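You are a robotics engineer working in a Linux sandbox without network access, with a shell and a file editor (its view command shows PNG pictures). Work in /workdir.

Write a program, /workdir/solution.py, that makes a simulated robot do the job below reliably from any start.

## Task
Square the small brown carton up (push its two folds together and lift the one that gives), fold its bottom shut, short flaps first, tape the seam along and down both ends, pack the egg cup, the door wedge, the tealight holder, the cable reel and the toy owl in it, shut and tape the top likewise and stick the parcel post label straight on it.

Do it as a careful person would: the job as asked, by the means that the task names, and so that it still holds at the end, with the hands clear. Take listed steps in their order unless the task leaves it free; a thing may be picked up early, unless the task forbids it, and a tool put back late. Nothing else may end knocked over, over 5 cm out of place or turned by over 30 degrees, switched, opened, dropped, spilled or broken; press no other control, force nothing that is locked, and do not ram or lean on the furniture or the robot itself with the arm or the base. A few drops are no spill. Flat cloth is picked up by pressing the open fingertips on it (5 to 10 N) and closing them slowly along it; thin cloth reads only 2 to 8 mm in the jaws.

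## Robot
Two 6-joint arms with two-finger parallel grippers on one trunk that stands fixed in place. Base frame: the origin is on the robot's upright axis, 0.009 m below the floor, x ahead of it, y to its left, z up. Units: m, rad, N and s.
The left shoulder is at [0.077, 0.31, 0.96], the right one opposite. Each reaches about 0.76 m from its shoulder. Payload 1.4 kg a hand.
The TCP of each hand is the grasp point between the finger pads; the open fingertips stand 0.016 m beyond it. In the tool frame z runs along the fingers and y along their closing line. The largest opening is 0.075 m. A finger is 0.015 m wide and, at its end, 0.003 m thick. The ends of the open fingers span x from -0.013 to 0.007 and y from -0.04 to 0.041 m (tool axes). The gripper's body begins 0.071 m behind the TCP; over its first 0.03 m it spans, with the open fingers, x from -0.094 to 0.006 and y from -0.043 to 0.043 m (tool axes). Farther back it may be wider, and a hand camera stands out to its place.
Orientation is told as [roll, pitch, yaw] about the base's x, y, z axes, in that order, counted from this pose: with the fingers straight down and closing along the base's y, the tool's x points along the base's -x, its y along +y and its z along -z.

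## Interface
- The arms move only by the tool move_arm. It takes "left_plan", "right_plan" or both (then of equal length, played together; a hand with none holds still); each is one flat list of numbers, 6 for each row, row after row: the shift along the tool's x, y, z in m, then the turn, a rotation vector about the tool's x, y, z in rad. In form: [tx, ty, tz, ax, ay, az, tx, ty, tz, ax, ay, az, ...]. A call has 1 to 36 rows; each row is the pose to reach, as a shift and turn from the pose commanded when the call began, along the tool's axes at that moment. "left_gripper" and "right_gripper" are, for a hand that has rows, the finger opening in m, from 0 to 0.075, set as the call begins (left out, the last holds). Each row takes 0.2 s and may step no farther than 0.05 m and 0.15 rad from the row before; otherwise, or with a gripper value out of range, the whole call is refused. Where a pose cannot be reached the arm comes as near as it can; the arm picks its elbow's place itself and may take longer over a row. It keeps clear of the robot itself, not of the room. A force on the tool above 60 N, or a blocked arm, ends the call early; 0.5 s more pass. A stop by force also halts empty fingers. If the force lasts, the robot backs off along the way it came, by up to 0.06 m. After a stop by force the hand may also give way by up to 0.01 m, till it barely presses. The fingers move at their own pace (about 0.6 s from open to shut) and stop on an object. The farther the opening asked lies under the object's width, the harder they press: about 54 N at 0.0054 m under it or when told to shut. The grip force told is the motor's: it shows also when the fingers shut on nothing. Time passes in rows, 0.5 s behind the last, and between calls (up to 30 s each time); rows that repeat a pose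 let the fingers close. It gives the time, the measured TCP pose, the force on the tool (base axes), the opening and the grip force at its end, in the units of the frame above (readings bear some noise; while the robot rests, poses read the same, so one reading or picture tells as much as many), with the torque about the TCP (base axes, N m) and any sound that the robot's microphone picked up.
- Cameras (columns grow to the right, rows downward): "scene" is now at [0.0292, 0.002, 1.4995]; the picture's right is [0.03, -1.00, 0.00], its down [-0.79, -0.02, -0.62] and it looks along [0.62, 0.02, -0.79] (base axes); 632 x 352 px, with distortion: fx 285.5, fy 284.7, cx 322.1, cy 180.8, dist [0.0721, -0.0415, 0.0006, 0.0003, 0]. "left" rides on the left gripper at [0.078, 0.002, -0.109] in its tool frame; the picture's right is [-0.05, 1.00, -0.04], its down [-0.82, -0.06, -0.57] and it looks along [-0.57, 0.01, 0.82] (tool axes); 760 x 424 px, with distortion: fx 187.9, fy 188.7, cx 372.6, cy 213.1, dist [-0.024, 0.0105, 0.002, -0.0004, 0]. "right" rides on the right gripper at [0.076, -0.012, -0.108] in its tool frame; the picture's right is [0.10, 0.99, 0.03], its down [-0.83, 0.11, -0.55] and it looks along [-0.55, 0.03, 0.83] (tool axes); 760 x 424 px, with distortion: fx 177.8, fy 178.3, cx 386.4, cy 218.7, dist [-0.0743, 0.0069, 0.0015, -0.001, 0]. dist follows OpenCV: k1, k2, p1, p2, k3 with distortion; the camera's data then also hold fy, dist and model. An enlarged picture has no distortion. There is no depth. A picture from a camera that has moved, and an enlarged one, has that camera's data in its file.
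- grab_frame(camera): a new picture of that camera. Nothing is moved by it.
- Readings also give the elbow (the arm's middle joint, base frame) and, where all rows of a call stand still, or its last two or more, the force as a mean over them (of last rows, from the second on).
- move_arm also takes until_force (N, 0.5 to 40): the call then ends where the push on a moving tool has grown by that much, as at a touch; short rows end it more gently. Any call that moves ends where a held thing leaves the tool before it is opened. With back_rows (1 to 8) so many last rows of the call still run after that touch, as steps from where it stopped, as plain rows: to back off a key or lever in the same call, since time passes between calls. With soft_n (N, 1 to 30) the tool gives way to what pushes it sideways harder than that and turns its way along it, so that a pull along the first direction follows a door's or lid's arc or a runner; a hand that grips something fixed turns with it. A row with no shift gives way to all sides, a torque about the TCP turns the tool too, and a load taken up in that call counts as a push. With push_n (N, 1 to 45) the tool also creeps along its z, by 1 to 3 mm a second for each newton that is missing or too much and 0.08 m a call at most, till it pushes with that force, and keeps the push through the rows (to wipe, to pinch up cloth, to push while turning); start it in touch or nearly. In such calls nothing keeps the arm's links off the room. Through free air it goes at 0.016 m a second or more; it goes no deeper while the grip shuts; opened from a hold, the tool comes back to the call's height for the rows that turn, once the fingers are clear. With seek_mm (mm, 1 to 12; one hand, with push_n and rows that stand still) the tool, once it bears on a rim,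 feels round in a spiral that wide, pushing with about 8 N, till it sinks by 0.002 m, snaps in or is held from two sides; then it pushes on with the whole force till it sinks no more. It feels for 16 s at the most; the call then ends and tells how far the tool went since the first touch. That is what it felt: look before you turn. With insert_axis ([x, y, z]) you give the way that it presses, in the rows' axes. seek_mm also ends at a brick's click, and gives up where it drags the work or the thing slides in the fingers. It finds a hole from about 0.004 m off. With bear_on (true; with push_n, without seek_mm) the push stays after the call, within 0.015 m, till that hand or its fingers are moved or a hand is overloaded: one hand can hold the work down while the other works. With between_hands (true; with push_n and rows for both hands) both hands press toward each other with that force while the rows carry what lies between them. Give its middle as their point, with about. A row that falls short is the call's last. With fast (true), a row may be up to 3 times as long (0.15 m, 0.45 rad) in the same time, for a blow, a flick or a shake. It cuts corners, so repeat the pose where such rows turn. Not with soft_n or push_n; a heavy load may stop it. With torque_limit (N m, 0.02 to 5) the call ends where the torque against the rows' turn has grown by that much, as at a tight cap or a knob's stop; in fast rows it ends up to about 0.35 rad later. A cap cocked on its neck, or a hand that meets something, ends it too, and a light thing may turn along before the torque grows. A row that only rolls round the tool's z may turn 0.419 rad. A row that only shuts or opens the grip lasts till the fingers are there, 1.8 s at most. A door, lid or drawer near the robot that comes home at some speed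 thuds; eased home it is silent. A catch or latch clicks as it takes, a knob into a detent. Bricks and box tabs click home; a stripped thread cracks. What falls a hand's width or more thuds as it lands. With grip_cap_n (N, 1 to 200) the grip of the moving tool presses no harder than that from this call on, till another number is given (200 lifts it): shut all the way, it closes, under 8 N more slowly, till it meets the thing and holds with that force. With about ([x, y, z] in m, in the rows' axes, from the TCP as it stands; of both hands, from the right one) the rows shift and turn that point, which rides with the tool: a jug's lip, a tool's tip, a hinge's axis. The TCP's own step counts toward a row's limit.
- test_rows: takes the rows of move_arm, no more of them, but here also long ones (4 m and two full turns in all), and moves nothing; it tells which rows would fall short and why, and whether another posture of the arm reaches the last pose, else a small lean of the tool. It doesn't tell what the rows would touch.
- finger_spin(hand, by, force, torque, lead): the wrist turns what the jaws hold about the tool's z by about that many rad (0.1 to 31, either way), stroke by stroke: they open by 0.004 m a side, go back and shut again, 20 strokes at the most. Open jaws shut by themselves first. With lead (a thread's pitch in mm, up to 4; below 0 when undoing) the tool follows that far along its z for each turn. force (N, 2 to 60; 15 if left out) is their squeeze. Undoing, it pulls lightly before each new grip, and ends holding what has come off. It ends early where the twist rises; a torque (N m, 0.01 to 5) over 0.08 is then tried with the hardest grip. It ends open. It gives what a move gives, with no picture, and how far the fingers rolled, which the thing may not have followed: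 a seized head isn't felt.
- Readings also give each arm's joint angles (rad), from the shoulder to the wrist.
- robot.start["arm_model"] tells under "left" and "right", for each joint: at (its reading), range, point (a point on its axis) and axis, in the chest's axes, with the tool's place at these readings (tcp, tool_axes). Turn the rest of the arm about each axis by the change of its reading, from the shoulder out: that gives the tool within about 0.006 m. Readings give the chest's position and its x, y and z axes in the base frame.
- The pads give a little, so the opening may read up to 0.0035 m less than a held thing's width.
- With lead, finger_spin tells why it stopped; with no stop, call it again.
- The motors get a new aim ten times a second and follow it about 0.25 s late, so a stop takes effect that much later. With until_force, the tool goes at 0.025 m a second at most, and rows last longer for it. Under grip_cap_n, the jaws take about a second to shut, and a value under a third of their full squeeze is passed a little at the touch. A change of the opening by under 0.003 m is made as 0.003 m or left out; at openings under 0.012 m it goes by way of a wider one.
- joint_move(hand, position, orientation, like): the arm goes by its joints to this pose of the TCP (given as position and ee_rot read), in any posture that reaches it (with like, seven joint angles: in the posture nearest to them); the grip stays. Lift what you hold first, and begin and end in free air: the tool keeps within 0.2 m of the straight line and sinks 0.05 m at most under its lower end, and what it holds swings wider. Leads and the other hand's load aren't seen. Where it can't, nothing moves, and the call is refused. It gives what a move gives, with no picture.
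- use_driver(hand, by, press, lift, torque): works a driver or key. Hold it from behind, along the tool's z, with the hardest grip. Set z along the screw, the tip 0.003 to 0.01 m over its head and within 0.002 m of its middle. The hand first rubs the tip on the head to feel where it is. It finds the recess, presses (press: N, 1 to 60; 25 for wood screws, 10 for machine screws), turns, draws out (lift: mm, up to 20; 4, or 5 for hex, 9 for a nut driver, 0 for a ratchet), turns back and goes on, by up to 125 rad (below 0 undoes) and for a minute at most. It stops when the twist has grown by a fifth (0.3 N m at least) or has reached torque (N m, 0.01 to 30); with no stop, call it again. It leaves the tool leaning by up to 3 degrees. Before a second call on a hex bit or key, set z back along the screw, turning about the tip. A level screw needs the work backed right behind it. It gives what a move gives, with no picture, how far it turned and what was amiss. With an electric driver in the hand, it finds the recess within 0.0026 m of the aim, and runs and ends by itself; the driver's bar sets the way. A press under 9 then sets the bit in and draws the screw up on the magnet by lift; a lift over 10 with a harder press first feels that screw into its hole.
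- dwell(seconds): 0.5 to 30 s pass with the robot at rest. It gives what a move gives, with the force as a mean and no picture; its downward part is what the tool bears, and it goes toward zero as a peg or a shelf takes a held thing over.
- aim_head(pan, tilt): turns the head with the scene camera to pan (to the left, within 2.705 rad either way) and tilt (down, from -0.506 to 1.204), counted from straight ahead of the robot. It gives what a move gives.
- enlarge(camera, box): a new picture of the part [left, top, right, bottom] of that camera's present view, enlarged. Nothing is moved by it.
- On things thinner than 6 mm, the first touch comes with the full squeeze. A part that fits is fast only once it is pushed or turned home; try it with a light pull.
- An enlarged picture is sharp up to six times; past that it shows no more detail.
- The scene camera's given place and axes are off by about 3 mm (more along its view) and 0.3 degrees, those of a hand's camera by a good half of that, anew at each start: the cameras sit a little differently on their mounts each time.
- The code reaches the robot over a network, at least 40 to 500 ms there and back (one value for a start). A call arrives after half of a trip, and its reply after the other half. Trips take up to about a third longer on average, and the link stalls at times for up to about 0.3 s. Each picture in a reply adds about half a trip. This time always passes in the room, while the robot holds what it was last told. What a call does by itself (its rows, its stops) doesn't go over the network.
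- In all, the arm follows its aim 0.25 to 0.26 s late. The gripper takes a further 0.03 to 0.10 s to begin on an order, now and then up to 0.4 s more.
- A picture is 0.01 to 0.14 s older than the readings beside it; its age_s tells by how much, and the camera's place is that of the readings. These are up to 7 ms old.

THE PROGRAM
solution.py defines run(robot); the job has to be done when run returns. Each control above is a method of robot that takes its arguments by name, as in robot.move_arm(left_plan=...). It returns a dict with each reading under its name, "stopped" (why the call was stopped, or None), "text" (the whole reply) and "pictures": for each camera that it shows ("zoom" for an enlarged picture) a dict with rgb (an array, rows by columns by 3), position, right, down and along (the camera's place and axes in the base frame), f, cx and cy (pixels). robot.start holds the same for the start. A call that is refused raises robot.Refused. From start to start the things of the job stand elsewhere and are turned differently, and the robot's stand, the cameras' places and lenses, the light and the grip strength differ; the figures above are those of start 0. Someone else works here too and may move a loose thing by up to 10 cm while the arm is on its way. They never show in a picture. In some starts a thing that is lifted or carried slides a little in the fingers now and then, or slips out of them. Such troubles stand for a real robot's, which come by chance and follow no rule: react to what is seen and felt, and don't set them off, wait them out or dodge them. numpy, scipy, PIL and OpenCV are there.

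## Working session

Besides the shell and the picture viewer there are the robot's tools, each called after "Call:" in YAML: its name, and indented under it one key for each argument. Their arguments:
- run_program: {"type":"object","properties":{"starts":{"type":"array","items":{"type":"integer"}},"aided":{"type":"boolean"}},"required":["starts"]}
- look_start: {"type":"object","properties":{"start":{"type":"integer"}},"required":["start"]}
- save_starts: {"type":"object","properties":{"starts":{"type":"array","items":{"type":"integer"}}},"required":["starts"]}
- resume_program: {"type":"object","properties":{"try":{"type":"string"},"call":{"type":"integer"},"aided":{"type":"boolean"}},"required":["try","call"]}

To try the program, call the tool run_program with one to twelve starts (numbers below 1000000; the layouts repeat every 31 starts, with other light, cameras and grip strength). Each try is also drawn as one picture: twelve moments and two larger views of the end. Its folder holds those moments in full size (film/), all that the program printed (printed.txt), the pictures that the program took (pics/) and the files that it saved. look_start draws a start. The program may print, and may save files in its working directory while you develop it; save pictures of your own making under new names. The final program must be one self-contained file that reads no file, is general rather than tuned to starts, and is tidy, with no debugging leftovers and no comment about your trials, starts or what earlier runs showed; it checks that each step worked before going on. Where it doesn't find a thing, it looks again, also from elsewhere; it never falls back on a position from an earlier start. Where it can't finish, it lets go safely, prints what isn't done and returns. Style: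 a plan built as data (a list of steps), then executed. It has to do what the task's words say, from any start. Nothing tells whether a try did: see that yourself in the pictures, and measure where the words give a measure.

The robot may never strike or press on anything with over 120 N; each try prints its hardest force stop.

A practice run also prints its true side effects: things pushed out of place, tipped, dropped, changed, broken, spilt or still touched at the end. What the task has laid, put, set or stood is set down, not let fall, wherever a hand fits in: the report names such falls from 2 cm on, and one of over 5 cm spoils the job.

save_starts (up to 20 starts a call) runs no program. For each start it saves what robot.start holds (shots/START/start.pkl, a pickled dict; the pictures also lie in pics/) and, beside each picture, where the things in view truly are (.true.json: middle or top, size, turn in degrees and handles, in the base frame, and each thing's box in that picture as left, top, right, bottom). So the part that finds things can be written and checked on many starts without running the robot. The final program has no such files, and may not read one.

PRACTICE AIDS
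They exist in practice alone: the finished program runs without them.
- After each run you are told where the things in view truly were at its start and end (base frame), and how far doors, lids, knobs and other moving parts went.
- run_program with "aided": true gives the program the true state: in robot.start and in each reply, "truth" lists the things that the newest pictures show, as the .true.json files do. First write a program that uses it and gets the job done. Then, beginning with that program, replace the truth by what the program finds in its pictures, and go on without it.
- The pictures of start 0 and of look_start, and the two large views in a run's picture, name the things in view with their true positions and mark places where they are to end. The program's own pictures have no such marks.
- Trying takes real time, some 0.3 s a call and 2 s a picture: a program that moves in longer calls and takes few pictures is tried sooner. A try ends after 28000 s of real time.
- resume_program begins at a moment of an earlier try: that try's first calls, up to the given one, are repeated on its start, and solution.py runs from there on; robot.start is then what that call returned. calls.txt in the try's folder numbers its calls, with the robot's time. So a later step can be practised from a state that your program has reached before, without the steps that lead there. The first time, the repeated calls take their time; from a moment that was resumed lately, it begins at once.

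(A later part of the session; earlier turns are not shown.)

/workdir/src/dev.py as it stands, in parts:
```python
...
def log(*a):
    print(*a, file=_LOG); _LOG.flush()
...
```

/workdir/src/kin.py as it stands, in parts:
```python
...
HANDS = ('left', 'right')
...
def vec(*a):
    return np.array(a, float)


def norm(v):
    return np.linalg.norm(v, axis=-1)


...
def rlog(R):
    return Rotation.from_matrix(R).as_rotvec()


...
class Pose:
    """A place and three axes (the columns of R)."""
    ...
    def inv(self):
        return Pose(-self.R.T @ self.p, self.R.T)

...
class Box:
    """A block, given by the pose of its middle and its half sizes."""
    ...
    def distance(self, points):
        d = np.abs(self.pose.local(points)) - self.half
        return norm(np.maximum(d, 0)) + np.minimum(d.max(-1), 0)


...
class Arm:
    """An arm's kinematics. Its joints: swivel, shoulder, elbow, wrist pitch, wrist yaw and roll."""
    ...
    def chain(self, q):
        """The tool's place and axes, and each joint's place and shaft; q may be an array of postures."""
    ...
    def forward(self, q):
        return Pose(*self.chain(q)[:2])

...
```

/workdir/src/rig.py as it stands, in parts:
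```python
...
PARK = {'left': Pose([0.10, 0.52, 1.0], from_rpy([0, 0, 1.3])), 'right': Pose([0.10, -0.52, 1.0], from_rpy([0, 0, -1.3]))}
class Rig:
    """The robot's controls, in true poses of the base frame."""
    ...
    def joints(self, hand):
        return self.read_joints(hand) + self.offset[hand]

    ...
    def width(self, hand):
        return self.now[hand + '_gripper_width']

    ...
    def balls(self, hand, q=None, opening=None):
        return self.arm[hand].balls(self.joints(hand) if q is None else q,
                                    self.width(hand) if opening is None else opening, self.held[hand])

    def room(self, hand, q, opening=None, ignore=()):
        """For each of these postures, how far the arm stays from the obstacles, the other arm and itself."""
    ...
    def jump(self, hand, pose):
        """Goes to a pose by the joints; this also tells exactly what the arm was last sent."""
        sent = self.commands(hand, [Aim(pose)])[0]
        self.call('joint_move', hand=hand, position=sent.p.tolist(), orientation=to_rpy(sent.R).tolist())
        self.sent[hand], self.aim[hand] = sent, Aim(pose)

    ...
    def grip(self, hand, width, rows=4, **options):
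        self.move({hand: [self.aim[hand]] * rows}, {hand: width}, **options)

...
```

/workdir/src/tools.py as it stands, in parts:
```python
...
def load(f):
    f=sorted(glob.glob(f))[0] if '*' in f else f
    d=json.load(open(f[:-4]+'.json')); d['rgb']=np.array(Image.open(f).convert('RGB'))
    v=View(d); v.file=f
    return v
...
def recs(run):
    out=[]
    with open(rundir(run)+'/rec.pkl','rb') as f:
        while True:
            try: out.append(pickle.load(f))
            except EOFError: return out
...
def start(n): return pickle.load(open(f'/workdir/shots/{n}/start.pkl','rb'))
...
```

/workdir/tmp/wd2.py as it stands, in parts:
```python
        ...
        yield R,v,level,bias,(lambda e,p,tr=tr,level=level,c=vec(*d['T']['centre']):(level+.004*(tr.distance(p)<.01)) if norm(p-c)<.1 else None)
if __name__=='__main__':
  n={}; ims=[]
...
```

```bash
cd /workdir/tmp && cat > t1.py <<'E'
import sys,re,glob; sys.path.insert(0,'/workdir/src')
from tools import *
for run,ns in (('072_start1017',range(868,875)),('072_start1022',range(290,306))):
  for r in recs(run):
    if r['n'] in ns and 'right_joint angles' in r:
        a=r.get('args',{})
        print(run[-4:],r['n'],[len(a[x+'_plan'])//6 for x in('left','right') if x+'_plan' in a],np.round(r['right_position'],3),np.round(Arm('right').joints(r['right_joint angles']),2),r['right_gripper_width'])
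E
python3 t1.py; cd ..; A='lw' ./lg 072_start1017 150 | grep -av '^carton\|^ true' | grep -a -B12 "arm was blocked" | cut -c1-150 | head -20
```

```text
1017 868 [2] [ 0.45  -0.611  0.798] [-0.56  0.98  1.13  1.   -0.08  1.73] 0.0556
1017 869 [5] [ 0.454 -0.612  0.762] [-0.56  1.05  1.14  0.92 -0.08  1.73] 0.0556
1017 870 [7] [ 0.453 -0.613  0.762] [-0.56  1.05  1.14  0.91 -0.09  1.73] 0.022
1017 871 [6] [ 0.448 -0.611  0.823] [-0.56  0.96  1.06  1.11 -0.09  1.73] 0.022
1017 872 [9] [ 0.602 -0.566  0.907] [-0.51  1.2   0.3   1.12  0.41  0.95] 0.0217
1017 873 [33] [ 0.602 -0.566  0.907] [-0.51  1.2   0.3   1.12  0.41  0.95] 0.0217
1017 874 [27] [ 0.628 -0.559  0.946] [-0.57  1.31  0.06  1.03  0.65  0.36] 0.0217
1022 290 [2] [ 0.459 -0.566  0.798] [-0.47  0.95  1.18  1.   -0.09  1.54] 0.0566
1022 291 [5] [ 0.464 -0.569  0.767] [-0.47  1.01  1.19  0.91 -0.09  1.54] 0.0566
1022 292 [7] [ 0.463 -0.568  0.767] [-0.47  1.01  1.19  0.92 -0.09  1.54] 0.0218
1022 293 [6] [ 0.459 -0.566  0.825] [-0.46  0.92  1.12  1.09 -0.1   1.54] 0.0218
1022 294 [9] [ 0.578 -0.524  0.932] [-0.49  1.13  0.32  1.3   0.48  0.95] 0.0218
1022 295 [29] [ 0.578 -0.524  0.934] [-0.49  1.15  0.28  1.32  0.48  0.95] 0.0218
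1022 296 [23] [ 0.512 -0.519  1.092] [-0.71  1.    0.09  1.53  0.96  0.32] 0.0218
1022 298 [1, 1] [ 0.514 -0.515  1.093] [-0.71  0.97  0.17  1.49  1.    0.3 ] 0.0218
1022 299 [19] [ 0.514 -0.584  0.819] [-0.45  1.49  0.02  1.57 -0.09  1.42] 0.0218
1022 300 [8] [ 0.508 -0.582  0.796] [-0.45  1.54  0.02  1.57 -0.1   1.44] 0.0218
1022 301 [3] [ 0.503 -0.576  0.768] [-0.44  1.6   0.01  1.56 -0.09  1.45] 0.0218
1022 302 [4] [ 0.503 -0.576  0.768] [-0.44  1.6   0.01  1.56 -0.09  1.45] 0.0547
1022 303 [6] [ 0.504 -0.576  0.77 ] [-0.44  1.59  0.01  1.56 -0.09  1.44] 0.0547
1022 305 [1, 1] [ 0.502 -0.575  0.766] [-0.44  1.59  0.04  1.55 -0.09  1.44] 0.0547
tape [-0.01 -0.01 -0.01 -0.01]
steer 2.5 l 1,0,0,0,0,1,2 r 9,2,1,1,0,0,1
tape [-0.01 -0.01 -0.01 -0.01]
tape [0.28 0.28 0.28 0.27]
steer 2.3 l 0,0,0,0,1 r 14,3,1,1,0
===== tape the top seam from the other end attempt 0 call 860 t 2615.6 cpu 121
gun [0.470 -0.559 0.766 67.9] 1.37 [1779, 10275]
gun [0.470 -0.558 0.766 67.7] 1.39 [1774, 10393]
gun [0.469 -0.561 0.766 69.1] 1.37 [43, 12968]
hover tape gun [0 -4 0] 1.4
take right tape gun 0.022 0.023 [1 -2 4]
choose lay_strip l [0, 45] 0.12 
 !! stops so far: 1 | stopped in row 27 (right hand): the arm was blocked; the commanded pose is now the measured one
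XXXXX the move was stopped: stopped in row 27 (right hand): the arm was blocked; the commanded pose is now the measured one call 874
```

```bash
cd /workdir && cat > exp/probe.py <<'E'
def run(robot):
    import pickle
    rig = Rig(robot)
    for hand in HANDS:
        rig.jump(hand, PARK[hand])
    rng = np.random.default_rng(int(1e6 * abs(robot.start['right_position'][0])))
    out = []
    hand = 'right' if rng.random() < 2 else 'left'
    for hand in HANDS:
        arm = rig.arm[hand]
        q0 = vec(0, .3, 1.4, 1.0, 0, 0)
        rig.jump(hand, arm.forward(q0))
        Q = rng.uniform([-1.6, -.8, 1.2, -1.0, -1.4, -1.9], [1.6, 1.2, 2.95, 1.5, 1.4, 1.9], (20000, 6))
        p, R = arm.chain(Q)[:2]
        ok = (p[:, 2] > .76) & (p[:, 0] > .1) & (R[:, 2, 2] < .2)
        Q = Q[ok]
        Q = Q[rig.room(hand, Q, None, ['arm']) < 0.04][:450]
        for k, q in enumerate(Q):
            if k == 225:
                rig.grip(hand, 0.0)
            line = q0 + (q - q0) * (1 - np.linspace(1, 0, 37)[1:, None] ** 1.6)
            steps = [rig.sent[hand].inv() * arm.forward(x) for x in line]
            try:
                r = robot.test_rows(**{hand + '_plan': [float(v) for s in steps for v in (*s.p, *rlog(s.R))]})
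                out.append((hand, rig.width(hand), line, r['text']))
            except robot.Refused as e:
                out.append((hand, rig.width(hand), line, 'REFUSED ' + str(e)))
        rig.jump(hand, PARK[hand])
    pickle.dump([(h, w, l.tolist(), t) for h, w, l, t in out], open('probe.pkl', 'wb'))
    print(out[0][3][:300])
    robot.aim_head(pan=2.6, tilt=-.5)
E
./mk EXTRA=exp/probe.py; sed -n 15,45p src/dev.py | cut -c1-160
```

```text
    try:
        r = _call0(self, name, **k)
    except Exception as e:
        log('#%d %s REFUSED %s' % (self.n, name, e)); raise
    extra = [l for l in r['text'].split('\n') if not l.startswith(_STD)] if name not in ('enlarge', 'grab_frame') else []
    opts = {a: (round(b, 4) if isinstance(b, float) else b) for a, b in k.items() if not a.endswith('_plan') and a not in ('position', 'orientation', 'like')}
    s = '#%d %s t=%s %s' % (self.n, name, r.get('clock'), opts or '')
    if name not in ('enlarge', 'grab_frame') and 'left_position' in r:
        for h in HANDS:
            if h + '_plan' in k or k.get('hand') == h or name == 'dwell':
                s += '\n     %s %s F%s w%.4f' % (h[0], self.pose(h), r[h + '_wrist_force'], self.width(h))
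    if extra: s += '\n     !! ' + ' | '.join(extra)
    log(s)
    for t in r.get('truth', []): self.T[_short(t['name'])] = dict(t, n=self.n)
    rec = {a: b for a, b in r.items() if a != 'pictures'}
    rec['name'] = name; rec['args'] = k; rec['n'] = self.n
    rec['cams'] = {c: {a: b for a, b in p.items() if a != 'rgb'} for c, p in r.get('pictures', {}).items()}
    rec['offset'] = {h: self.offset[h].copy() for h in HANDS}
    rec['sent'] = {h: (self.sent[h].p, self.sent[h].R) for h in HANDS}
    with open('rec.pkl', 'ab') as f: pickle.dump(rec, f)
    return r
Rig.call = _call
def truth0(robot):
    return {_short(t['name']): dict(t, n=0) for t in robot.start.get('truth', [])}
def zoom_at(g, cam, P, half, v=None):
    v = v or g.look(cam)
    c = v.project(np.asarray(P, float))
    hw = half; hh = half * v.h / v.w
    c = np.clip(c, [hw, hh], [v.w - hw, v.h - hh])
    return g.look(cam, [c[0] - hw, c[1] - hh, c[0] + hw, c[1] + hh])
def angles(g):
```

Call:
run_program:
  starts: [22]
  aided: true

```text
start 22: the program ran to its end; ended at 75 s after 909 calls; force stops 0; side effects: none; picture: runs/073_start22/film.png
truly, at the start (base frame, m): small brown carton middle [0.393, -0.171, 0.732], turned -75.0 degrees; egg cup middle [0.484, 0.1, 0.753], turned 12.0 degrees; small brown carton inside top [0.35, -0.183, 0.808], turned -75.0 degrees; door wedge middle [0.343, 0.149, 0.749], turned 41.0 degrees; tealight holder middle [0.37, 0.08, 0.75], turned -138.0 degrees; cable reel middle [0.426, 0.146, 0.746], turned 11.0 degrees; toy owl middle [0.447, 0.05, 0.753], turned -59.0 degrees; parcel post label middle [0.629, -0.025, 0.805], turned -102.0 degrees; small brown carton left wall middle [0.384, -0.137, 0.738], turned to 2.0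 degrees (shut 90.0, open 0.0); small brown carton left bottom flap middle [0.302, -0.16, 0.738], turned to 0.0 degrees (shut 90.0, open 0.0); small brown carton front bottom flap middle [0.307, -0.195, 0.732], turned to 0.0 degrees (shut 90.0, open 0.0); small brown carton left top flap middle [0.465, -0.115, 0.738], turned to 0.0 degrees (shut 90.0, open 0.0); small brown carton front top flap middle [0.478, -0.148, 0.732], turned to 0.0 degrees (shut 90.0, open 0.0); small brown carton back wall middle [0.432, -0.316, 0.741], turned to 178.0 degrees (shut 90.0, open 0.0); small brown carton back bottom flap middle [0.347, -0.339, 0.741], turned to 0.0 degrees (shut 90.0, open 0.0); small brown carton back top flap middle [0.518, -0.292, 0.741], turned to 0.0 degrees (shut 90.0, open 0.0)
truly, at the end (base frame, m): small brown carton middle [0.393, -0.171, 0.732], turned -75.0 degrees; egg cup middle [0.484, 0.1, 0.753], turned 12.0 degrees; small brown carton inside top [0.35, -0.183, 0.808], turned -75.0 degrees; door wedge middle [0.343, 0.149, 0.749], turned 41.0 degrees; tealight holder middle [0.37, 0.08, 0.75], turned -138.0 degrees; cable reel middle [0.426, 0.146, 0.746], turned 11.0 degrees; toy owl middle [0.447, 0.05, 0.753], turned -59.0 degrees; parcel post label middle [0.629, -0.025, 0.805], turned -102.0 degrees; small brown carton right bottom flap middle [0.36, -0.372, 0.734], turned to -0.0 degrees (shut 90.0, open 0.0); small brown carton back bottom flap middle [0.347, -0.339, 0.741], turned to 0.0 degrees (shut 90.0, open 0.0)
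truly, parts that move: small brown carton left wall turns from 90 (shut) to 0 (open) degrees: 2 at the start, 2 to 2 on the way, 2 at the end; small brown carton left bottom flap turns from 90 (shut) to 0 (open) degrees: 0 at the start, 0 to 0 on the way, 0 at the end; small brown carton front bottom flap turns from 90 (shut) to 0 (open) degrees: 0 at the start, 0 to 0 on the way, 0 at the end; small brown carton left top flap turns from 90 (shut) to 0 (open) degrees: 0 at the start, 0 to 0 on the way, 0 at the end; small brown carton front top flap turns from 90 (shut) to 0 (open) degrees: 0 at the start, 0 to 0 on the way, 0 at the end; small brown carton back wall turns from 90 (shut) to 0 (open) degrees: 178 at the start, 178 to 178 on the way, 178 at the end; small brown carton back bottom flap turns from 90 (shut) to 0 (open) degrees: 0 at the start, 0 to 0 on the way, 0 at the end; small brown carton back top flap turns from 90 (shut) to 0 (open) degrees: 0 at the start, 0 to 0 on the way, 0 at the end
every row is in reach
```

```bash
cd /workdir/tmp && cat > pr.py <<'E'
import sys,re,glob,collections; sys.path.insert(0,'/workdir/src')
from tools import *
D=pickle.load(open(glob.glob('/workdir/runs/073_start22/**/probe.pkl',recursive=True)[0],'rb'))
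B=[];F=[];C=collections.Counter()
for h,w,line,t in D:
    line=np.array(line); m=re.search(r'row (\d+): ([^;]*)',t)
    C[re.sub(r'\d','',m.group(2)) if m else t[:40]]+=1
    if m and 'body' in m.group(2):
        k=int(m.group(1))-1; B.append((h,w,(line[k]+line[k-1])/2))
    elif 'every row' in t: F.append((h,w,line[-1]))
if __name__=='__main__':
    print(C); print([t for *_,t in D if 'body' in t][0][:400])
    stand=[Box(Pose([0.045, 0, 0.6]), (0.122, 0.45, 0.295)),Box(Pose([-0.04, 0, 1.2]), (0.05, 0.05, 0.4))]
    rows=[]
    for h,w,q in B:
        m,r=Arm(h).balls(q,w)
        d=np.min([b.distance(m) for b in stand],0)-r; d[-9:-7]=9
        own=norm(m[:32,None]-m[None,-9:-4])-r[:32,None]-r[-9:-4]
        i,j=np.unravel_index(own.argmin(),own.shape)
        rows.append((min(d.min(),own[31].min()+.02),h[0],round(w,2),d.argmin(),round(d.min(),3),np.round(m[d.argmin()],2),(int(i),int(j)),round(own.min(),3),np.round(m[i],2)))
    rows.sort(key=lambda r:-r[0])
    print(np.round(np.percentile([r[0] for r in rows],[0,10,25,50,75,90,100]),3))
    for r in rows[:60:3]: print(*r[1:])
E
python3 pr.py
```

```text
Counter({'every row is in reach': 513, "the arm would meet the robot's body": 376, 'joint  at its end ( is at the shoulder)': 9, 'the arm would meet the other arm': 2})
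left hand would fall short: row 30, 31, 32, 33, 34, 35, 36 (row 30: the arm would meet the robot's body; short by 0.008 m and 0.017 rad; no clear posture reaches the last pose from here)
[-0.055 -0.038 -0.025 -0.015 -0.006  0.001  0.038]
l 0.08 0 0.038 [0.13 0.3  0.94] (2, 0) -0.012 [0.13 0.31 0.97]
r 0.08 0 0.025 [ 0.13 -0.27  0.93] (2, 0) -0.011 [ 0.12 -0.26  0.95]
r 0.08 0 0.023 [ 0.16 -0.31  0.92] (6, 0) -0.01 [ 0.13 -0.33  0.98]
l 0.08 9 0.013 [0.17 0.31 0.91] (17, 0) -0.009 [0.12 0.24 0.98]
l 0.08 11 0.019 [0.19 0.25 0.92] (31, 0) -0.01 [0.06 0.21 0.96]
r 0.08 31 0.026 [ 0.1  -0.22  0.95] (31, 0) -0.012 [ 0.1  -0.22  0.95]
l 0.0 20 0.057 [0.19 0.33 0.97] (31, 1) -0.013 [0.12 0.28 1.01]
r 0.08 11 0.051 [ 0.23 -0.35  0.89] (31, 0) -0.014 [ 0.14 -0.28  0.98]
l 0.0 9 0.029 [0.18 0.28 0.93] (31, 1) -0.015 [0.06 0.24 1.02]
l 0.08 24 0.003 [0.19 0.1  0.85] (28, 0) 0.121 [0.2  0.11 0.94]
l 0.08 0 0.061 [0.19 0.22 0.96] (31, 1) -0.018 [0.09 0.29 1.07]
r 0.08 25 0.002 [ 0.16 -0.28  0.92] (8, 0) -0.013 [ 0.12 -0.31  0.94]
r 0.08 9 0.025 [ 0.15 -0.27  0.93] (31, 1) -0.019 [ 0.05 -0.27  1.05]
r 0.08 31 0.0 [ 0.13 -0.26  0.92] (31, 0) -0.01 [ 0.13 -0.26  0.92]
r 0.0 24 0.0 [ 0.19 -0.26  0.81] (24, 0) 0.11 [ 0.19 -0.26  0.81]
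r 0.08 0 -0.0 [ 0.17 -0.16  0.84] (6, 0) 0.094 [ 0.2  -0.2   0.89]
r 0.08 11 0.098 [ 0.22 -0.32  0.99] (31, 1) -0.021 [ 0.09 -0.31  1.04]
l 0.0 0 -0.002 [0.17 0.25 0.82] (20, 0) 0.097 [0.23 0.22 0.9 ]
l 0.08 15 0.046 [0.21 0.23 0.94] (31, 1) -0.022 [0.12 0.25 1.02]
l 0.08 6 0.009 [0.18 0.46 0.92] (31, 0) -0.022 [0.11 0.36 0.95]
```

```bash
cd /workdir && ./lg 072_start1014 190 | grep -av '^carton\|^ true' | sed -n '/turn the carton over attempt 0/,/attempt 3/p' | grep -av '^tape' | head -40; ./lg 072_start1014 190 | grep -a "^table\|^calib\|^viewing"|head; grep -a -A1 "^#36[5-9] " runs/072_start1014/log.txt | cut -c1-140
```

```text
===== turn the carton over attempt 0 call 356 t 1221.1 cpu 39
quarter turns 0
steer 3.4 l 0,0,0,0,0,0 r 1,1,1,1,0,0
>> (0, [([0, -3, 5]), ([-7, 4, -1])]) [-0.2 -7.6 -0.2] [1.6 9.9 -1.4] [0.454, -0.19, 0.857] 89.0 90
>> (5, [([-12, -6, 11]), ([-4, 0, 3])]) [1.5 -8.3 -0.1] [2.7 10.1 -1.3] [0.391, -0.255, 0.759] 93.0 33
quarter turns 1
choose lead right [39, 80, 20, 1] 4.17
 !! right hand out of reach, approached as far as the arm can: row 27 (row 27: the arm would meet the robot's body; short by 0.009 m and 0.052 rad)
XXXXX the move was stopped: out of reach call 369
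>> [-0.5 -0.2 -0.5] [0.1 -0.1 -0.1] [0.359, -0.257, 0.732] 93.0 0
===== turn the carton over attempt 1 call 374 t 1276.7 cpu 42
quarter turns 1
quarter turns 1
choose lead right [39, 80, 20, 1] 4.30
 !! right hand out of reach, approached as far as the arm can: row 25 (row 25: the arm would meet the robot's body; short by 0.004 m and 0.035 rad)
XXXXX the move was stopped: out of reach call 379
>> [-0.1 0 0.2] [0.1 -0.1 -0.1] [0.359, -0.257, 0.732] 93.0 0
===== turn the carton over attempt 2 call 384 t 1295.4 cpu 43
quarter turns 1
quarter turns 1
choose lead right [39, 80, 20, 1] 4.26
 !! right hand out of reach, approached as far as the arm can: row 29 (row 29: the arm would meet the robot's body; short by 0.006 m and 0.035 rad)
XXXXX the move was stopped: out of reach call 389
>> [0 0 0] [-0.8 0.7 0.7] [0.359, -0.257, 0.732] 93.0 0
===== turn the carton over attempt 3 call 394 t 1315.2 cpu 45
table [0.268 -0.903 0.728 -177.4] spots [0.37 -0.19] [0.37 -0.31]
calib left [0.6 1 0 -0.1 -0.5 -1.1] [-0.1 -1.6 3.5 -2.7 -1.1 -0.5] 0.79
calib right [-0.9 0.5 1.4 -1.1 1.7 3 ] [3.7 3 7.6 0.9 1.3 -0.7] 0.74
#365 move_arm t=1253.9 
     l [0.1019 0.5226 0.9987 | -0.4 0.1 74.6] F[0.5, 0.5, -0.3] w0.0000
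#366 move_arm t=1257.8 
     r [0.1000 -0.5236 0.9997 | -0.3 -0.2 -74.5] F[1.6, 0.5, 1.1] w0.0000
#367 enlarge t=None {'camera': 'scene', 'box': [210, 89, 449, 222]}
carton [ 0.4115 -0.2552  0.8073] yaw -87.5 corner 88.6 [-0. -3.  1. -2. 90. 90. 90. 90.] share 0.34 cover 0.67 off [-47.  -5.   0.]
--
#368 enlarge t=None {'camera': 'scene', 'box': [224, 113, 462, 246]}
carton [ 0.3596 -0.2577  0.8072] yaw -87.6 corner 88.7 [-0.  2. -1.  0. 90. 90. 90. 90.] share 0.58 cover 0.99 off [ 0. -0. -0.]
--
#369 move_arm t=1266.3 {'right_gripper': 0.05}
     r [0.2275 -0.2799 0.9364 | -47.6 11.6 65.3] F[0.7, -0.3, 0.6] w0.0503
```

```bash
cd /workdir && cat > tmp/t1.py <<'E'
import glob,re
for d in sorted(glob.glob('/workdir/runs/069_*')+glob.glob('/workdir/runs/07[02]_*')):
    L=open(d+'/log.txt').read()
    if '===== turn the carton over attempt 0' not in L: continue
    p=L.split('===== turn the carton over attempt 0')[1].split('=====')[0]
    m=re.search(r'quarter turns 1.*?carton \[([^\]]*)\] yaw (\S+).*?choose lead (\w)\w+ (\[.*?\]) (\S+)',p,re.S)
    s=re.search(r'spots \[([^\]]*)\]',L)
    if m: print(d[-9:].split('start')[-1],s and s.group(1),[round(float(x),3) for x in m.group(1).split()[:2]],*m.groups()[1:],end=' | ')
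E
python3 tmp/t1.py
```

```text
16  0.435 -0.19  [0.447, -0.25] -85.4 r [32, 80, 20, 1] 0.75 | 22  0.37 -0.19 [0.444, -0.252] -86.9 r [32, 80, 20, 1] 0.77 | 25  0.465 -0.195 [0.474, -0.256] -81.8 r [32, 80, -20, -1] 0.84 | 28  0.37 -0.19 [0.376, -0.26] -83.6 r [39, 80, 20, 1] 0.96 | 29  0.36  -0.215 [0.449, -0.278] -90.2 r [32, 80, 20, 1] 0.75 | 30  0.425 -0.19  [0.455, -0.252] -91.1 r [25, 80, 20, 1] 0.53 | 31  0.475 -0.19  [0.482, -0.25] -85.9 r [25, 80, 20, 1] 0.67 | 36  0.445 -0.175 [0.456, -0.234] -86.0 r [25, 80, 20, 1] 0.61 | 50  0.465 -0.19  [0.468, -0.252] -90.7 r [25, 80, 20, 1] 0.52 | 54  0.405 -0.205 [0.454, -0.267] -92.6 r [25, 80, 20, 1] 0.54 | 58  0.375 -0.19  [0.43, -0.25] -89.0 r [25, 80, 20, 1] 0.62 | 1012  0.37 -0.19 [0.452, -0.249] -88.5 r [25, 80, 20, 1] 0.51 | 1013  0.375 -0.19  [0.449, -0.253] -88.7 r [32, 80, 20, 1] 0.66 | 1014  0.37 -0.19 [0.36, -0.258] -87.6 r [39, 80, 20, 1] 4.17 | 1015  0.41 -0.19 [0.45, -0.251] -89.8 r [25, 80, 20, 1] 0.51 | 1017  0.465 -0.19  [0.46, -0.25] -91.0 r [25, 80, 20, 1] 0.57 | 1018  0.44  -0.215 [0.441, -0.277] -86.7 r [39, 80, 20, 1] 0.87 | 1019  0.385 -0.19  [0.442, -0.251] -87.8 r [32, 80, 20, 1] 0.69 | 1020  0.37 -0.19 [0.446, -0.249] -86.0 r [32, 80, 20, 1] 0.66 | 1021  0.355 -0.22  [0.44, -0.283] -90.4 r [32, 80, 20, 1] 0.79 | 1022  0.415 -0.18  [0.459, -0.241] -86.4 r [32, 80, 20, 1] 0.68 | 1023  0.475 -0.175 [0.484, -0.236] -91.5 r [25, 70, 20, 1] 0.57 | 
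```

```bash
cd /workdir && ls && wc -l src/*.py && cat mk && ls runs 2>/dev/null | tail -5
```

```text
dry
exp
lg
mk
mont.py
old
pics
runs
shots
solution.py
src
start0
sub.py
tmp
zs
   212 src/bench.py
    45 src/carry.py
   110 src/dev.py
    58 src/fake.py
   409 src/find.py
   148 src/fold.py
   203 src/handle.py
     1 src/head.py
   247 src/kin.py
   108 src/label.py
    82 src/main.py
   136 src/pack.py
   273 src/rig.py
   204 src/see.py
   142 src/square.py
   241 src/tape.py
    78 src/tools.py
   143 src/touch.py
  2840 total
#!/usr/bin/env python3
"""mk [final] [STOP=n] [FAILS=n] [SOFT=a,b] [RESUME=run:call] [EXTRA=exp/x.py] -> solution.py"""
import sys,re
o=dict(a.split('=',1) for a in sys.argv[1:] if '=' in a); final='final' in sys.argv
parts=['head','kin','rig','see','find','touch','bench']+([] if final else ['dev'])+['handle','square','fold','carry','tape','pack','label','main']
out=[]
for n in parts:
    out.append(''.join(l for l in open(f'/workdir/src/{n}.py') if '# LOCAL' not in l and not(final and '# DEV' in l)).strip('\n')+'\n')
s=out[0]+'\n\n'.join(out[1:])
if not final:
    r=o.get('RESUME'); r=r and (r.split(':')[0],int(r.split(':')[1]))
    if r: s=s.replace('Bench(Rig(robot))','Bench(type("R",(),dict(robot=robot)))')
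    s+='\nSTOP,FAILS,SOFT,RESUME=%s,%s,%r,%r\n'%(o.get('STOP',99),o.get('FAILS',99),[x for x in o.get('SOFT','').split(',') if x],r)
    s+='_run=run\ndef run(robot):\n    try: _run(robot)\n    except SystemExit: pass\n    except Exception:\n        import traceback; log(traceback.format_exc()); print("CRASH")\n    robot.aim_head(pan=2.6,tilt=-.5)\n'
    if 'EXTRA' in o: s+=open(o['EXTRA']).read()
open('/workdir/solution.py','w').write(s); compile(s,'solution.py','exec')
072_start1020
072_start1021
072_start1022
072_start1023
073_start22
```

```bash
cd /workdir && cat src/main.py && cat src/kin.py
```

```text
from label import *  # LOCAL

# ---------------------------------------------------------------- the plan

ATTEMPTS = 10


def shutting(end, peak, seconds):
    return [('fold the short %s flaps' % end, fold_short_flaps, peak, seconds),
            ('fold the long %s flaps' % end, fold_long_flaps, peak, seconds),
            ('tape the %s seam from one end' % end, tape_end),
            ('turn the carton end for end', half_turn),
            ('tape the %s seam from the other end' % end, tape_end)]


PLAN = [('find the things', survey),
        ('calibrate the left hand', calibrate, 'left'),
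        ('calibrate the right hand', calibrate, 'right'),
        ('lay the tape gun aside', lay_gun_aside),
        ('square the carton up', square_up),
        ('stand the carton bottom up', stand_bottom_up),
        ('lay the tape gun ready', lay_gun_ready),
        *shutting('bottom', 150, 30),
        ('turn the carton over', turn_over),
        *[('pack the ' + name, pack, name) for name in ITEMS],
        *shutting('top', 142, 120),
        ('stick the label on', stick_label),
        ('put the tape gun back', put_gun_back)]


def get_clear(bench):
    """Takes the hands off what they touch, lays what they hold back where it was and parks them."""
    rig = bench.rig

    def lift(hand):
        if bench.has_lost(hand):
            bench.let_go(hand)
        if rig.room(hand, rig.joints(hand)[None], None, ('arm', 'stand'))[0] < 0.02:
            pose = rig.pose(hand).moved(-0.015 * unit(rig.aim[hand].force))
            ends = [pose.back(0.02).moved(0.07 * UP + shift) for shift in rig.random.normal(0, rig.whim / 30, (12, 3))]
            freest = rig.room(hand, rig.arm[hand].inverse(ends)[0]).argmax()
            rig.move({hand: [rig.pose(hand), pose, ends[freest]]}, step=0.012)

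    try:
        rig.move({hand: rig.pose(hand) for hand in HANDS})
        lift('right')
    finally:
        lift('left')
    for hand in HANDS:
        if bench.load[hand] not in (None, 'label'):
            lay_down(bench, hand, bench.taken[hand])
    rig.park()


def carry_out(bench, name, step, *arguments):
    """Tries a step till its own checks pass; the first few repeats each go about it more firmly and more freely."""
    for count in range(ATTEMPTS):
        bench.attempt = min(count, 3)
        bench.rig.whim = 0.15 * bench.attempt
        try:
            if bench.attempt:
                get_clear(bench)
                if bench.carton:
                    bench.find_carton()
            begin_step(bench, name)  # DEV
            step(bench, *arguments)
            return True
        except (Failed, ValueError, LookupError, ArithmeticError, cv2.error) as trouble:
            print('%s: %s' % (name, trouble))
            failed_step(bench, trouble)  # DEV
    return False


def run(robot):
    bench = Bench(Rig(robot))
    bench = dev_begin(bench, PLAN)  # DEV
    for k, step in enumerate(PLAN):
        if not carry_out(bench, *step):
            carry_out(bench, 'let go', get_clear)
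            print('Not done: %s.' % '; '.join(name for name, *_ in PLAN[k:]))
            return
    print('The parcel is packed, taped and labelled.')
import itertools
import math

import cv2
import numpy as np
from scipy.optimize import least_squares, minimize
from scipy.spatial.transform import Rotation

# ---------------------------------------------------------------- geometry

AHEAD, LEFT, UP = np.eye(3)
R_DOWN = np.diag([-1.0, 1.0, -1.0])
DEG = math.pi / 180
HANDS = ('left', 'right')
OTHER = {'left': 'right', 'right': 'left'}


class Failed(Exception):
    """A step could not be done."""


class NoWay(Failed):
    """An arm cannot get to where it is wanted."""


def require(condition, trouble):
    if not condition:
        raise Failed(trouble)


def vec(*a):
    return np.array(a, float)


def norm(v):
    return np.linalg.norm(v, axis=-1)


def unit(v):
    v = np.asarray(v, float)
    return v / np.maximum(norm(v), 1e-12)[..., None]


def rotv(v):
    return cv2.Rodrigues(np.asarray(v, float))[0]


def rot(axis, angle):
    return rotv(np.asarray(axis, float) * float(angle))


def rlog(R):
    return Rotation.from_matrix(R).as_rotvec()


def spins(axis, angles):
    """Rotations about one coordinate axis, for an array of angles."""
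    i, j = (axis + 1) % 3, (axis + 2) % 3
    R = np.zeros(np.shape(angles) + (3, 3))
    R[..., axis, axis] = 1
    R[..., i, i] = R[..., j, j] = np.cos(angles)
    R[..., j, i] = np.sin(angles)
    R[..., i, j] = -R[..., j, i]
    return R


def from_rpy(rpy):
    return Rotation.from_euler('xyz', rpy).as_matrix() @ R_DOWN


def to_rpy(R):
    return Rotation.from_matrix(R @ R_DOWN).as_euler('xyz')


def axes(z, x):
    """Tool axes with the fingers along z and the camera's side toward x."""
    z = unit(z)
    y = unit(np.cross(z, x))
    return np.column_stack([np.cross(y, z), y, z])


def heading(yaw):
    return vec(math.cos(yaw), math.sin(yaw), 0)


def bearing(v):
    return math.atan2(v[1], v[0])


def leaning(toward, tilt):
    """The downward direction, tilted toward a level one."""
    return math.sin(tilt) * np.asarray(toward) - math.cos(tilt) * UP


def wrap(angle, period=2 * math.pi):
    return (angle + period / 2) % period - period / 2


class Pose:
    """A place and three axes (the columns of R)."""

    def __init__(self, p, R=None):
        self.p = np.array(p, float)
        self.R = np.eye(3) if R is None else np.array(R, float)

    def __mul__(self, other):
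        return Pose(self.p + self.R @ other.p, self.R @ other.R)

    def inv(self):
        return Pose(-self.R.T @ self.p, self.R.T)

    def at(self, *local):
        return np.asarray(local[0] if len(local) == 1 else local, float) @ self.R.T + self.p

    def local(self, points):
        return (np.asarray(points, float) - self.p) @ self.R

    def moved(self, shift):
        return Pose(self.p + shift, self.R)

    def back(self, distance):
        return Pose(self.p - distance * self.R[:, 2], self.R)

    def turned(self, axis, angle, about=None):
        R = rot(axis, angle)
        about = self.p if about is None else about
        return Pose(about + R @ (self.p - about), R @ self.R)

    def toward(self, other, share):
        return Pose(self.p + share * (other.p - self.p), rotv(share * rlog(other.R @ self.R.T)) @ self.R)

    def angle_to(self, other):
        return float(norm(rlog(other.R @ self.R.T)))


class Box:
    """A block, given by the pose of its middle and its half sizes."""
    SIGNS = np.array(list(itertools.product((-1, 1), repeat=3)), float)

    def __init__(self, pose, half):
        self.pose, self.half = pose, np.array(half, float)

    def corners(self):
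        return self.pose.at(self.SIGNS * self.half)

    def distance(self, points):
        d = np.abs(self.pose.local(points)) - self.half
        return norm(np.maximum(d, 0)) + np.minimum(d.max(-1), 0)


# ---------------------------------------------------------------- the arms

class Arm:
    """An arm's kinematics. Its joints: swivel, shoulder, elbow, wrist pitch, wrist yaw and roll."""
    LINKS = np.array([[0.02, 0, 0], [0, 0, 0.264], [0.245, 0, 0.06], [0, 0, -0.074], [0, 0, 0], [-0.044, 0, -0.1663]])
    SHAFTS = (2, 1, 1, 1, 0, 2)
    ZERO = vec(0, 0, 1, 1, 0, 0) * math.pi / 2
    LOW = vec(-2.5, -1.536, 0.035, -1.536, -1.536, -2.059)
    HIGH = vec(2.5, 2.059, 3.054, 1.536, 1.536, 2.059)
    STIFFNESS = vec(80, 80, 80, 10, 10, 10)
    FRICTION = vec(0.3, 1.2, 0.8, 0.05, 0.07, 0.04)
    WAYS = unit([way for way in itertools.product((-1, 0, 1), repeat=3) if any(way)])
    # balls (x, y, z, radius) that cover a finger and the rest of the hand, in the tool's axes
    FINGER = np.array([[0, .002, .011, .006], [-.004, .003, -.001, .009], [-.001, .006, -.018, .010],
                       [-.018, .005, -.014, .010], [-.005, .009, -.036, .013], [-.033, .008, -.03, .012],
                       [-.008, .014, -.058, .016], [-.048, .012, -.048, .014], [-.072, .014, -.066, .016]])
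    HAND = np.array([[x, y, -.088, .02] for x in (-.008, -.043, -.078) for y in (-.027, 0, .027)] +
                    [[-.044, 0, -.12, .032], [-.044, 0, -.166, .045], [.015, 0, -.125, .012],
                     [.045, 0, -.125, .012], [.085, 0, -.122, .028]])
    # among all the balls: the camera and what is held, those at the shoulder and those from there to past the elbow
    OUTRIGGERS, SHOULDER, UPPER = slice(31, -9), slice(-9, -7), slice(-9, -2)

    def __init__(self, hand):
        self.side = 1 if hand == 'right' else -1
        self.shift = np.zeros(3)

    @property
    def base(self):
        return vec(0.06, -0.3 * self.side, 0.96) + self.shift

    def joints(self, reading):
        s = self.side
        return vec(s * reading[0], reading[1], reading[3], reading[4], s * (math.pi / 2 - reading[5]), -s * reading[6])

    def chain(self, q):
        """The tool's place and axes, and each joint's place and shaft; q may be an array of postures."""
        q = np.asarray(q, float) - self.ZERO
        p, R = self.base + np.zeros(q.shape[:-1] + (3,)), np.eye(3)
        points, shafts = [], []
        for i, shaft in enumerate(self.SHAFTS):
            R = R @ spins(shaft, q[..., i])
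            points.append(p)
            shafts.append(R[..., shaft])
            p = p + R @ self.LINKS[i]
        return p, R @ R_DOWN, np.stack(points, -2), np.stack(shafts, -2)

    def forward(self, q):
        return Pose(*self.chain(q)[:2])

    def inverse(self, poses):
        """The postures for a list of poses, and the room (rad) that each has to the arm's limits."""
        return self.solve(np.array([pose.p for pose in poses]), np.array([pose.R for pose in poses]))

    def solve(self, p, R):
        R = R @ R_DOWN
        wrist = p - R @ self.LINKS[5] - self.base
        swivel = np.arctan2(wrist[:, 1], wrist[:, 0])
        M = spins(2, -swivel) @ R
        pitch = wrap(np.arctan2(M[:, 0, 2], M[:, 2, 2]) + 1.0) - 1.0
        link = -self.LINKS[3, 2]
        out = norm(wrist[:, :2]) - self.LINKS[0, 0] + link * np.sin(pitch)
        up = wrist[:, 2] + link * np.cos(pitch)
        upper, fore = self.LINKS[1, 2], norm(self.LINKS[2])
        cosine = (out ** 2 + up ** 2 - upper ** 2 - fore ** 2) / (2 * upper * fore)
        bend = np.arccos(np.clip(cosine, -1, 1))
        shoulder = np.arctan2(out, up) - np.arctan2(fore * np.sin(bend), upper + fore * np.cos(bend))
        elbow = bend + math.atan2(self.LINKS[2, 2], self.LINKS[2, 0])
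        q = np.column_stack([swivel, shoulder, elbow, pitch + math.pi - shoulder - elbow,
                             -np.arcsin(np.clip(M[:, 1, 2], -1, 1)), np.arctan2(M[:, 1, 0], M[:, 1, 1])])
        stretch = 8 * (upper + fore - np.hypot(out, up))
        return q, np.minimum(np.minimum(q - self.LOW, self.HIGH - q).min(1), stretch)

    def reachable(self, pose):
        """The pose itself or, if it is just out of reach, the same place with the tool turned as little as need be."""
        for angle in np.arange(0, 25, 1.5) * DEG:
            R = Rotation.from_rotvec(angle * self.WAYS).as_matrix() @ pose.R
            slack = self.solve(pose.p, R)[1]
            if slack.max() > 0:
                return Pose(pose.p, R[slack.argmax()])
        raise Failed('the %s arm cannot reach there' % HANDS[self.side > 0])

    def torques(self, q, force, point):
        """What the joints must give for the tool to exert this force at a point given in its own axes."""
        p, R, points, shafts = self.chain(q)
        at = p + np.einsum('...ij,...j->...i', R, point)
        return np.einsum('...ji,...i->...j', np.cross(shafts, at[..., None, :] - points), force)

    def balls(self, q, opening, held=None):
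        """Middles and radii of balls that cover the fingers (first), the hand, what it holds and the links."""
        p, R, points, _ = self.chain(q)
        finger = self.FINGER + [0, opening / 2, 0, 0]
        local = np.vstack([finger, finger * [1, -1, 1, 1], self.HAND] + ([] if held is None else [held]))
        middles = [p[..., None, :] + np.einsum('...ij,kj->...ki', R, local[:, :3])]
        for joint, shares in ((1, (0.0, 0.25, 0.5, 0.75, 1.0)), (2, (0.25, 0.5, 0.75, 1.0))):
            a, b = points[..., joint, None, :], points[..., joint + 1, None, :]
            middles.append(a + vec(*shares)[:, None] * (b - a))
        return np.concatenate(middles, -2), np.r_[local[:, 3], .055, .05, .045, .045, .06, .065, .05, .04, .045]
```

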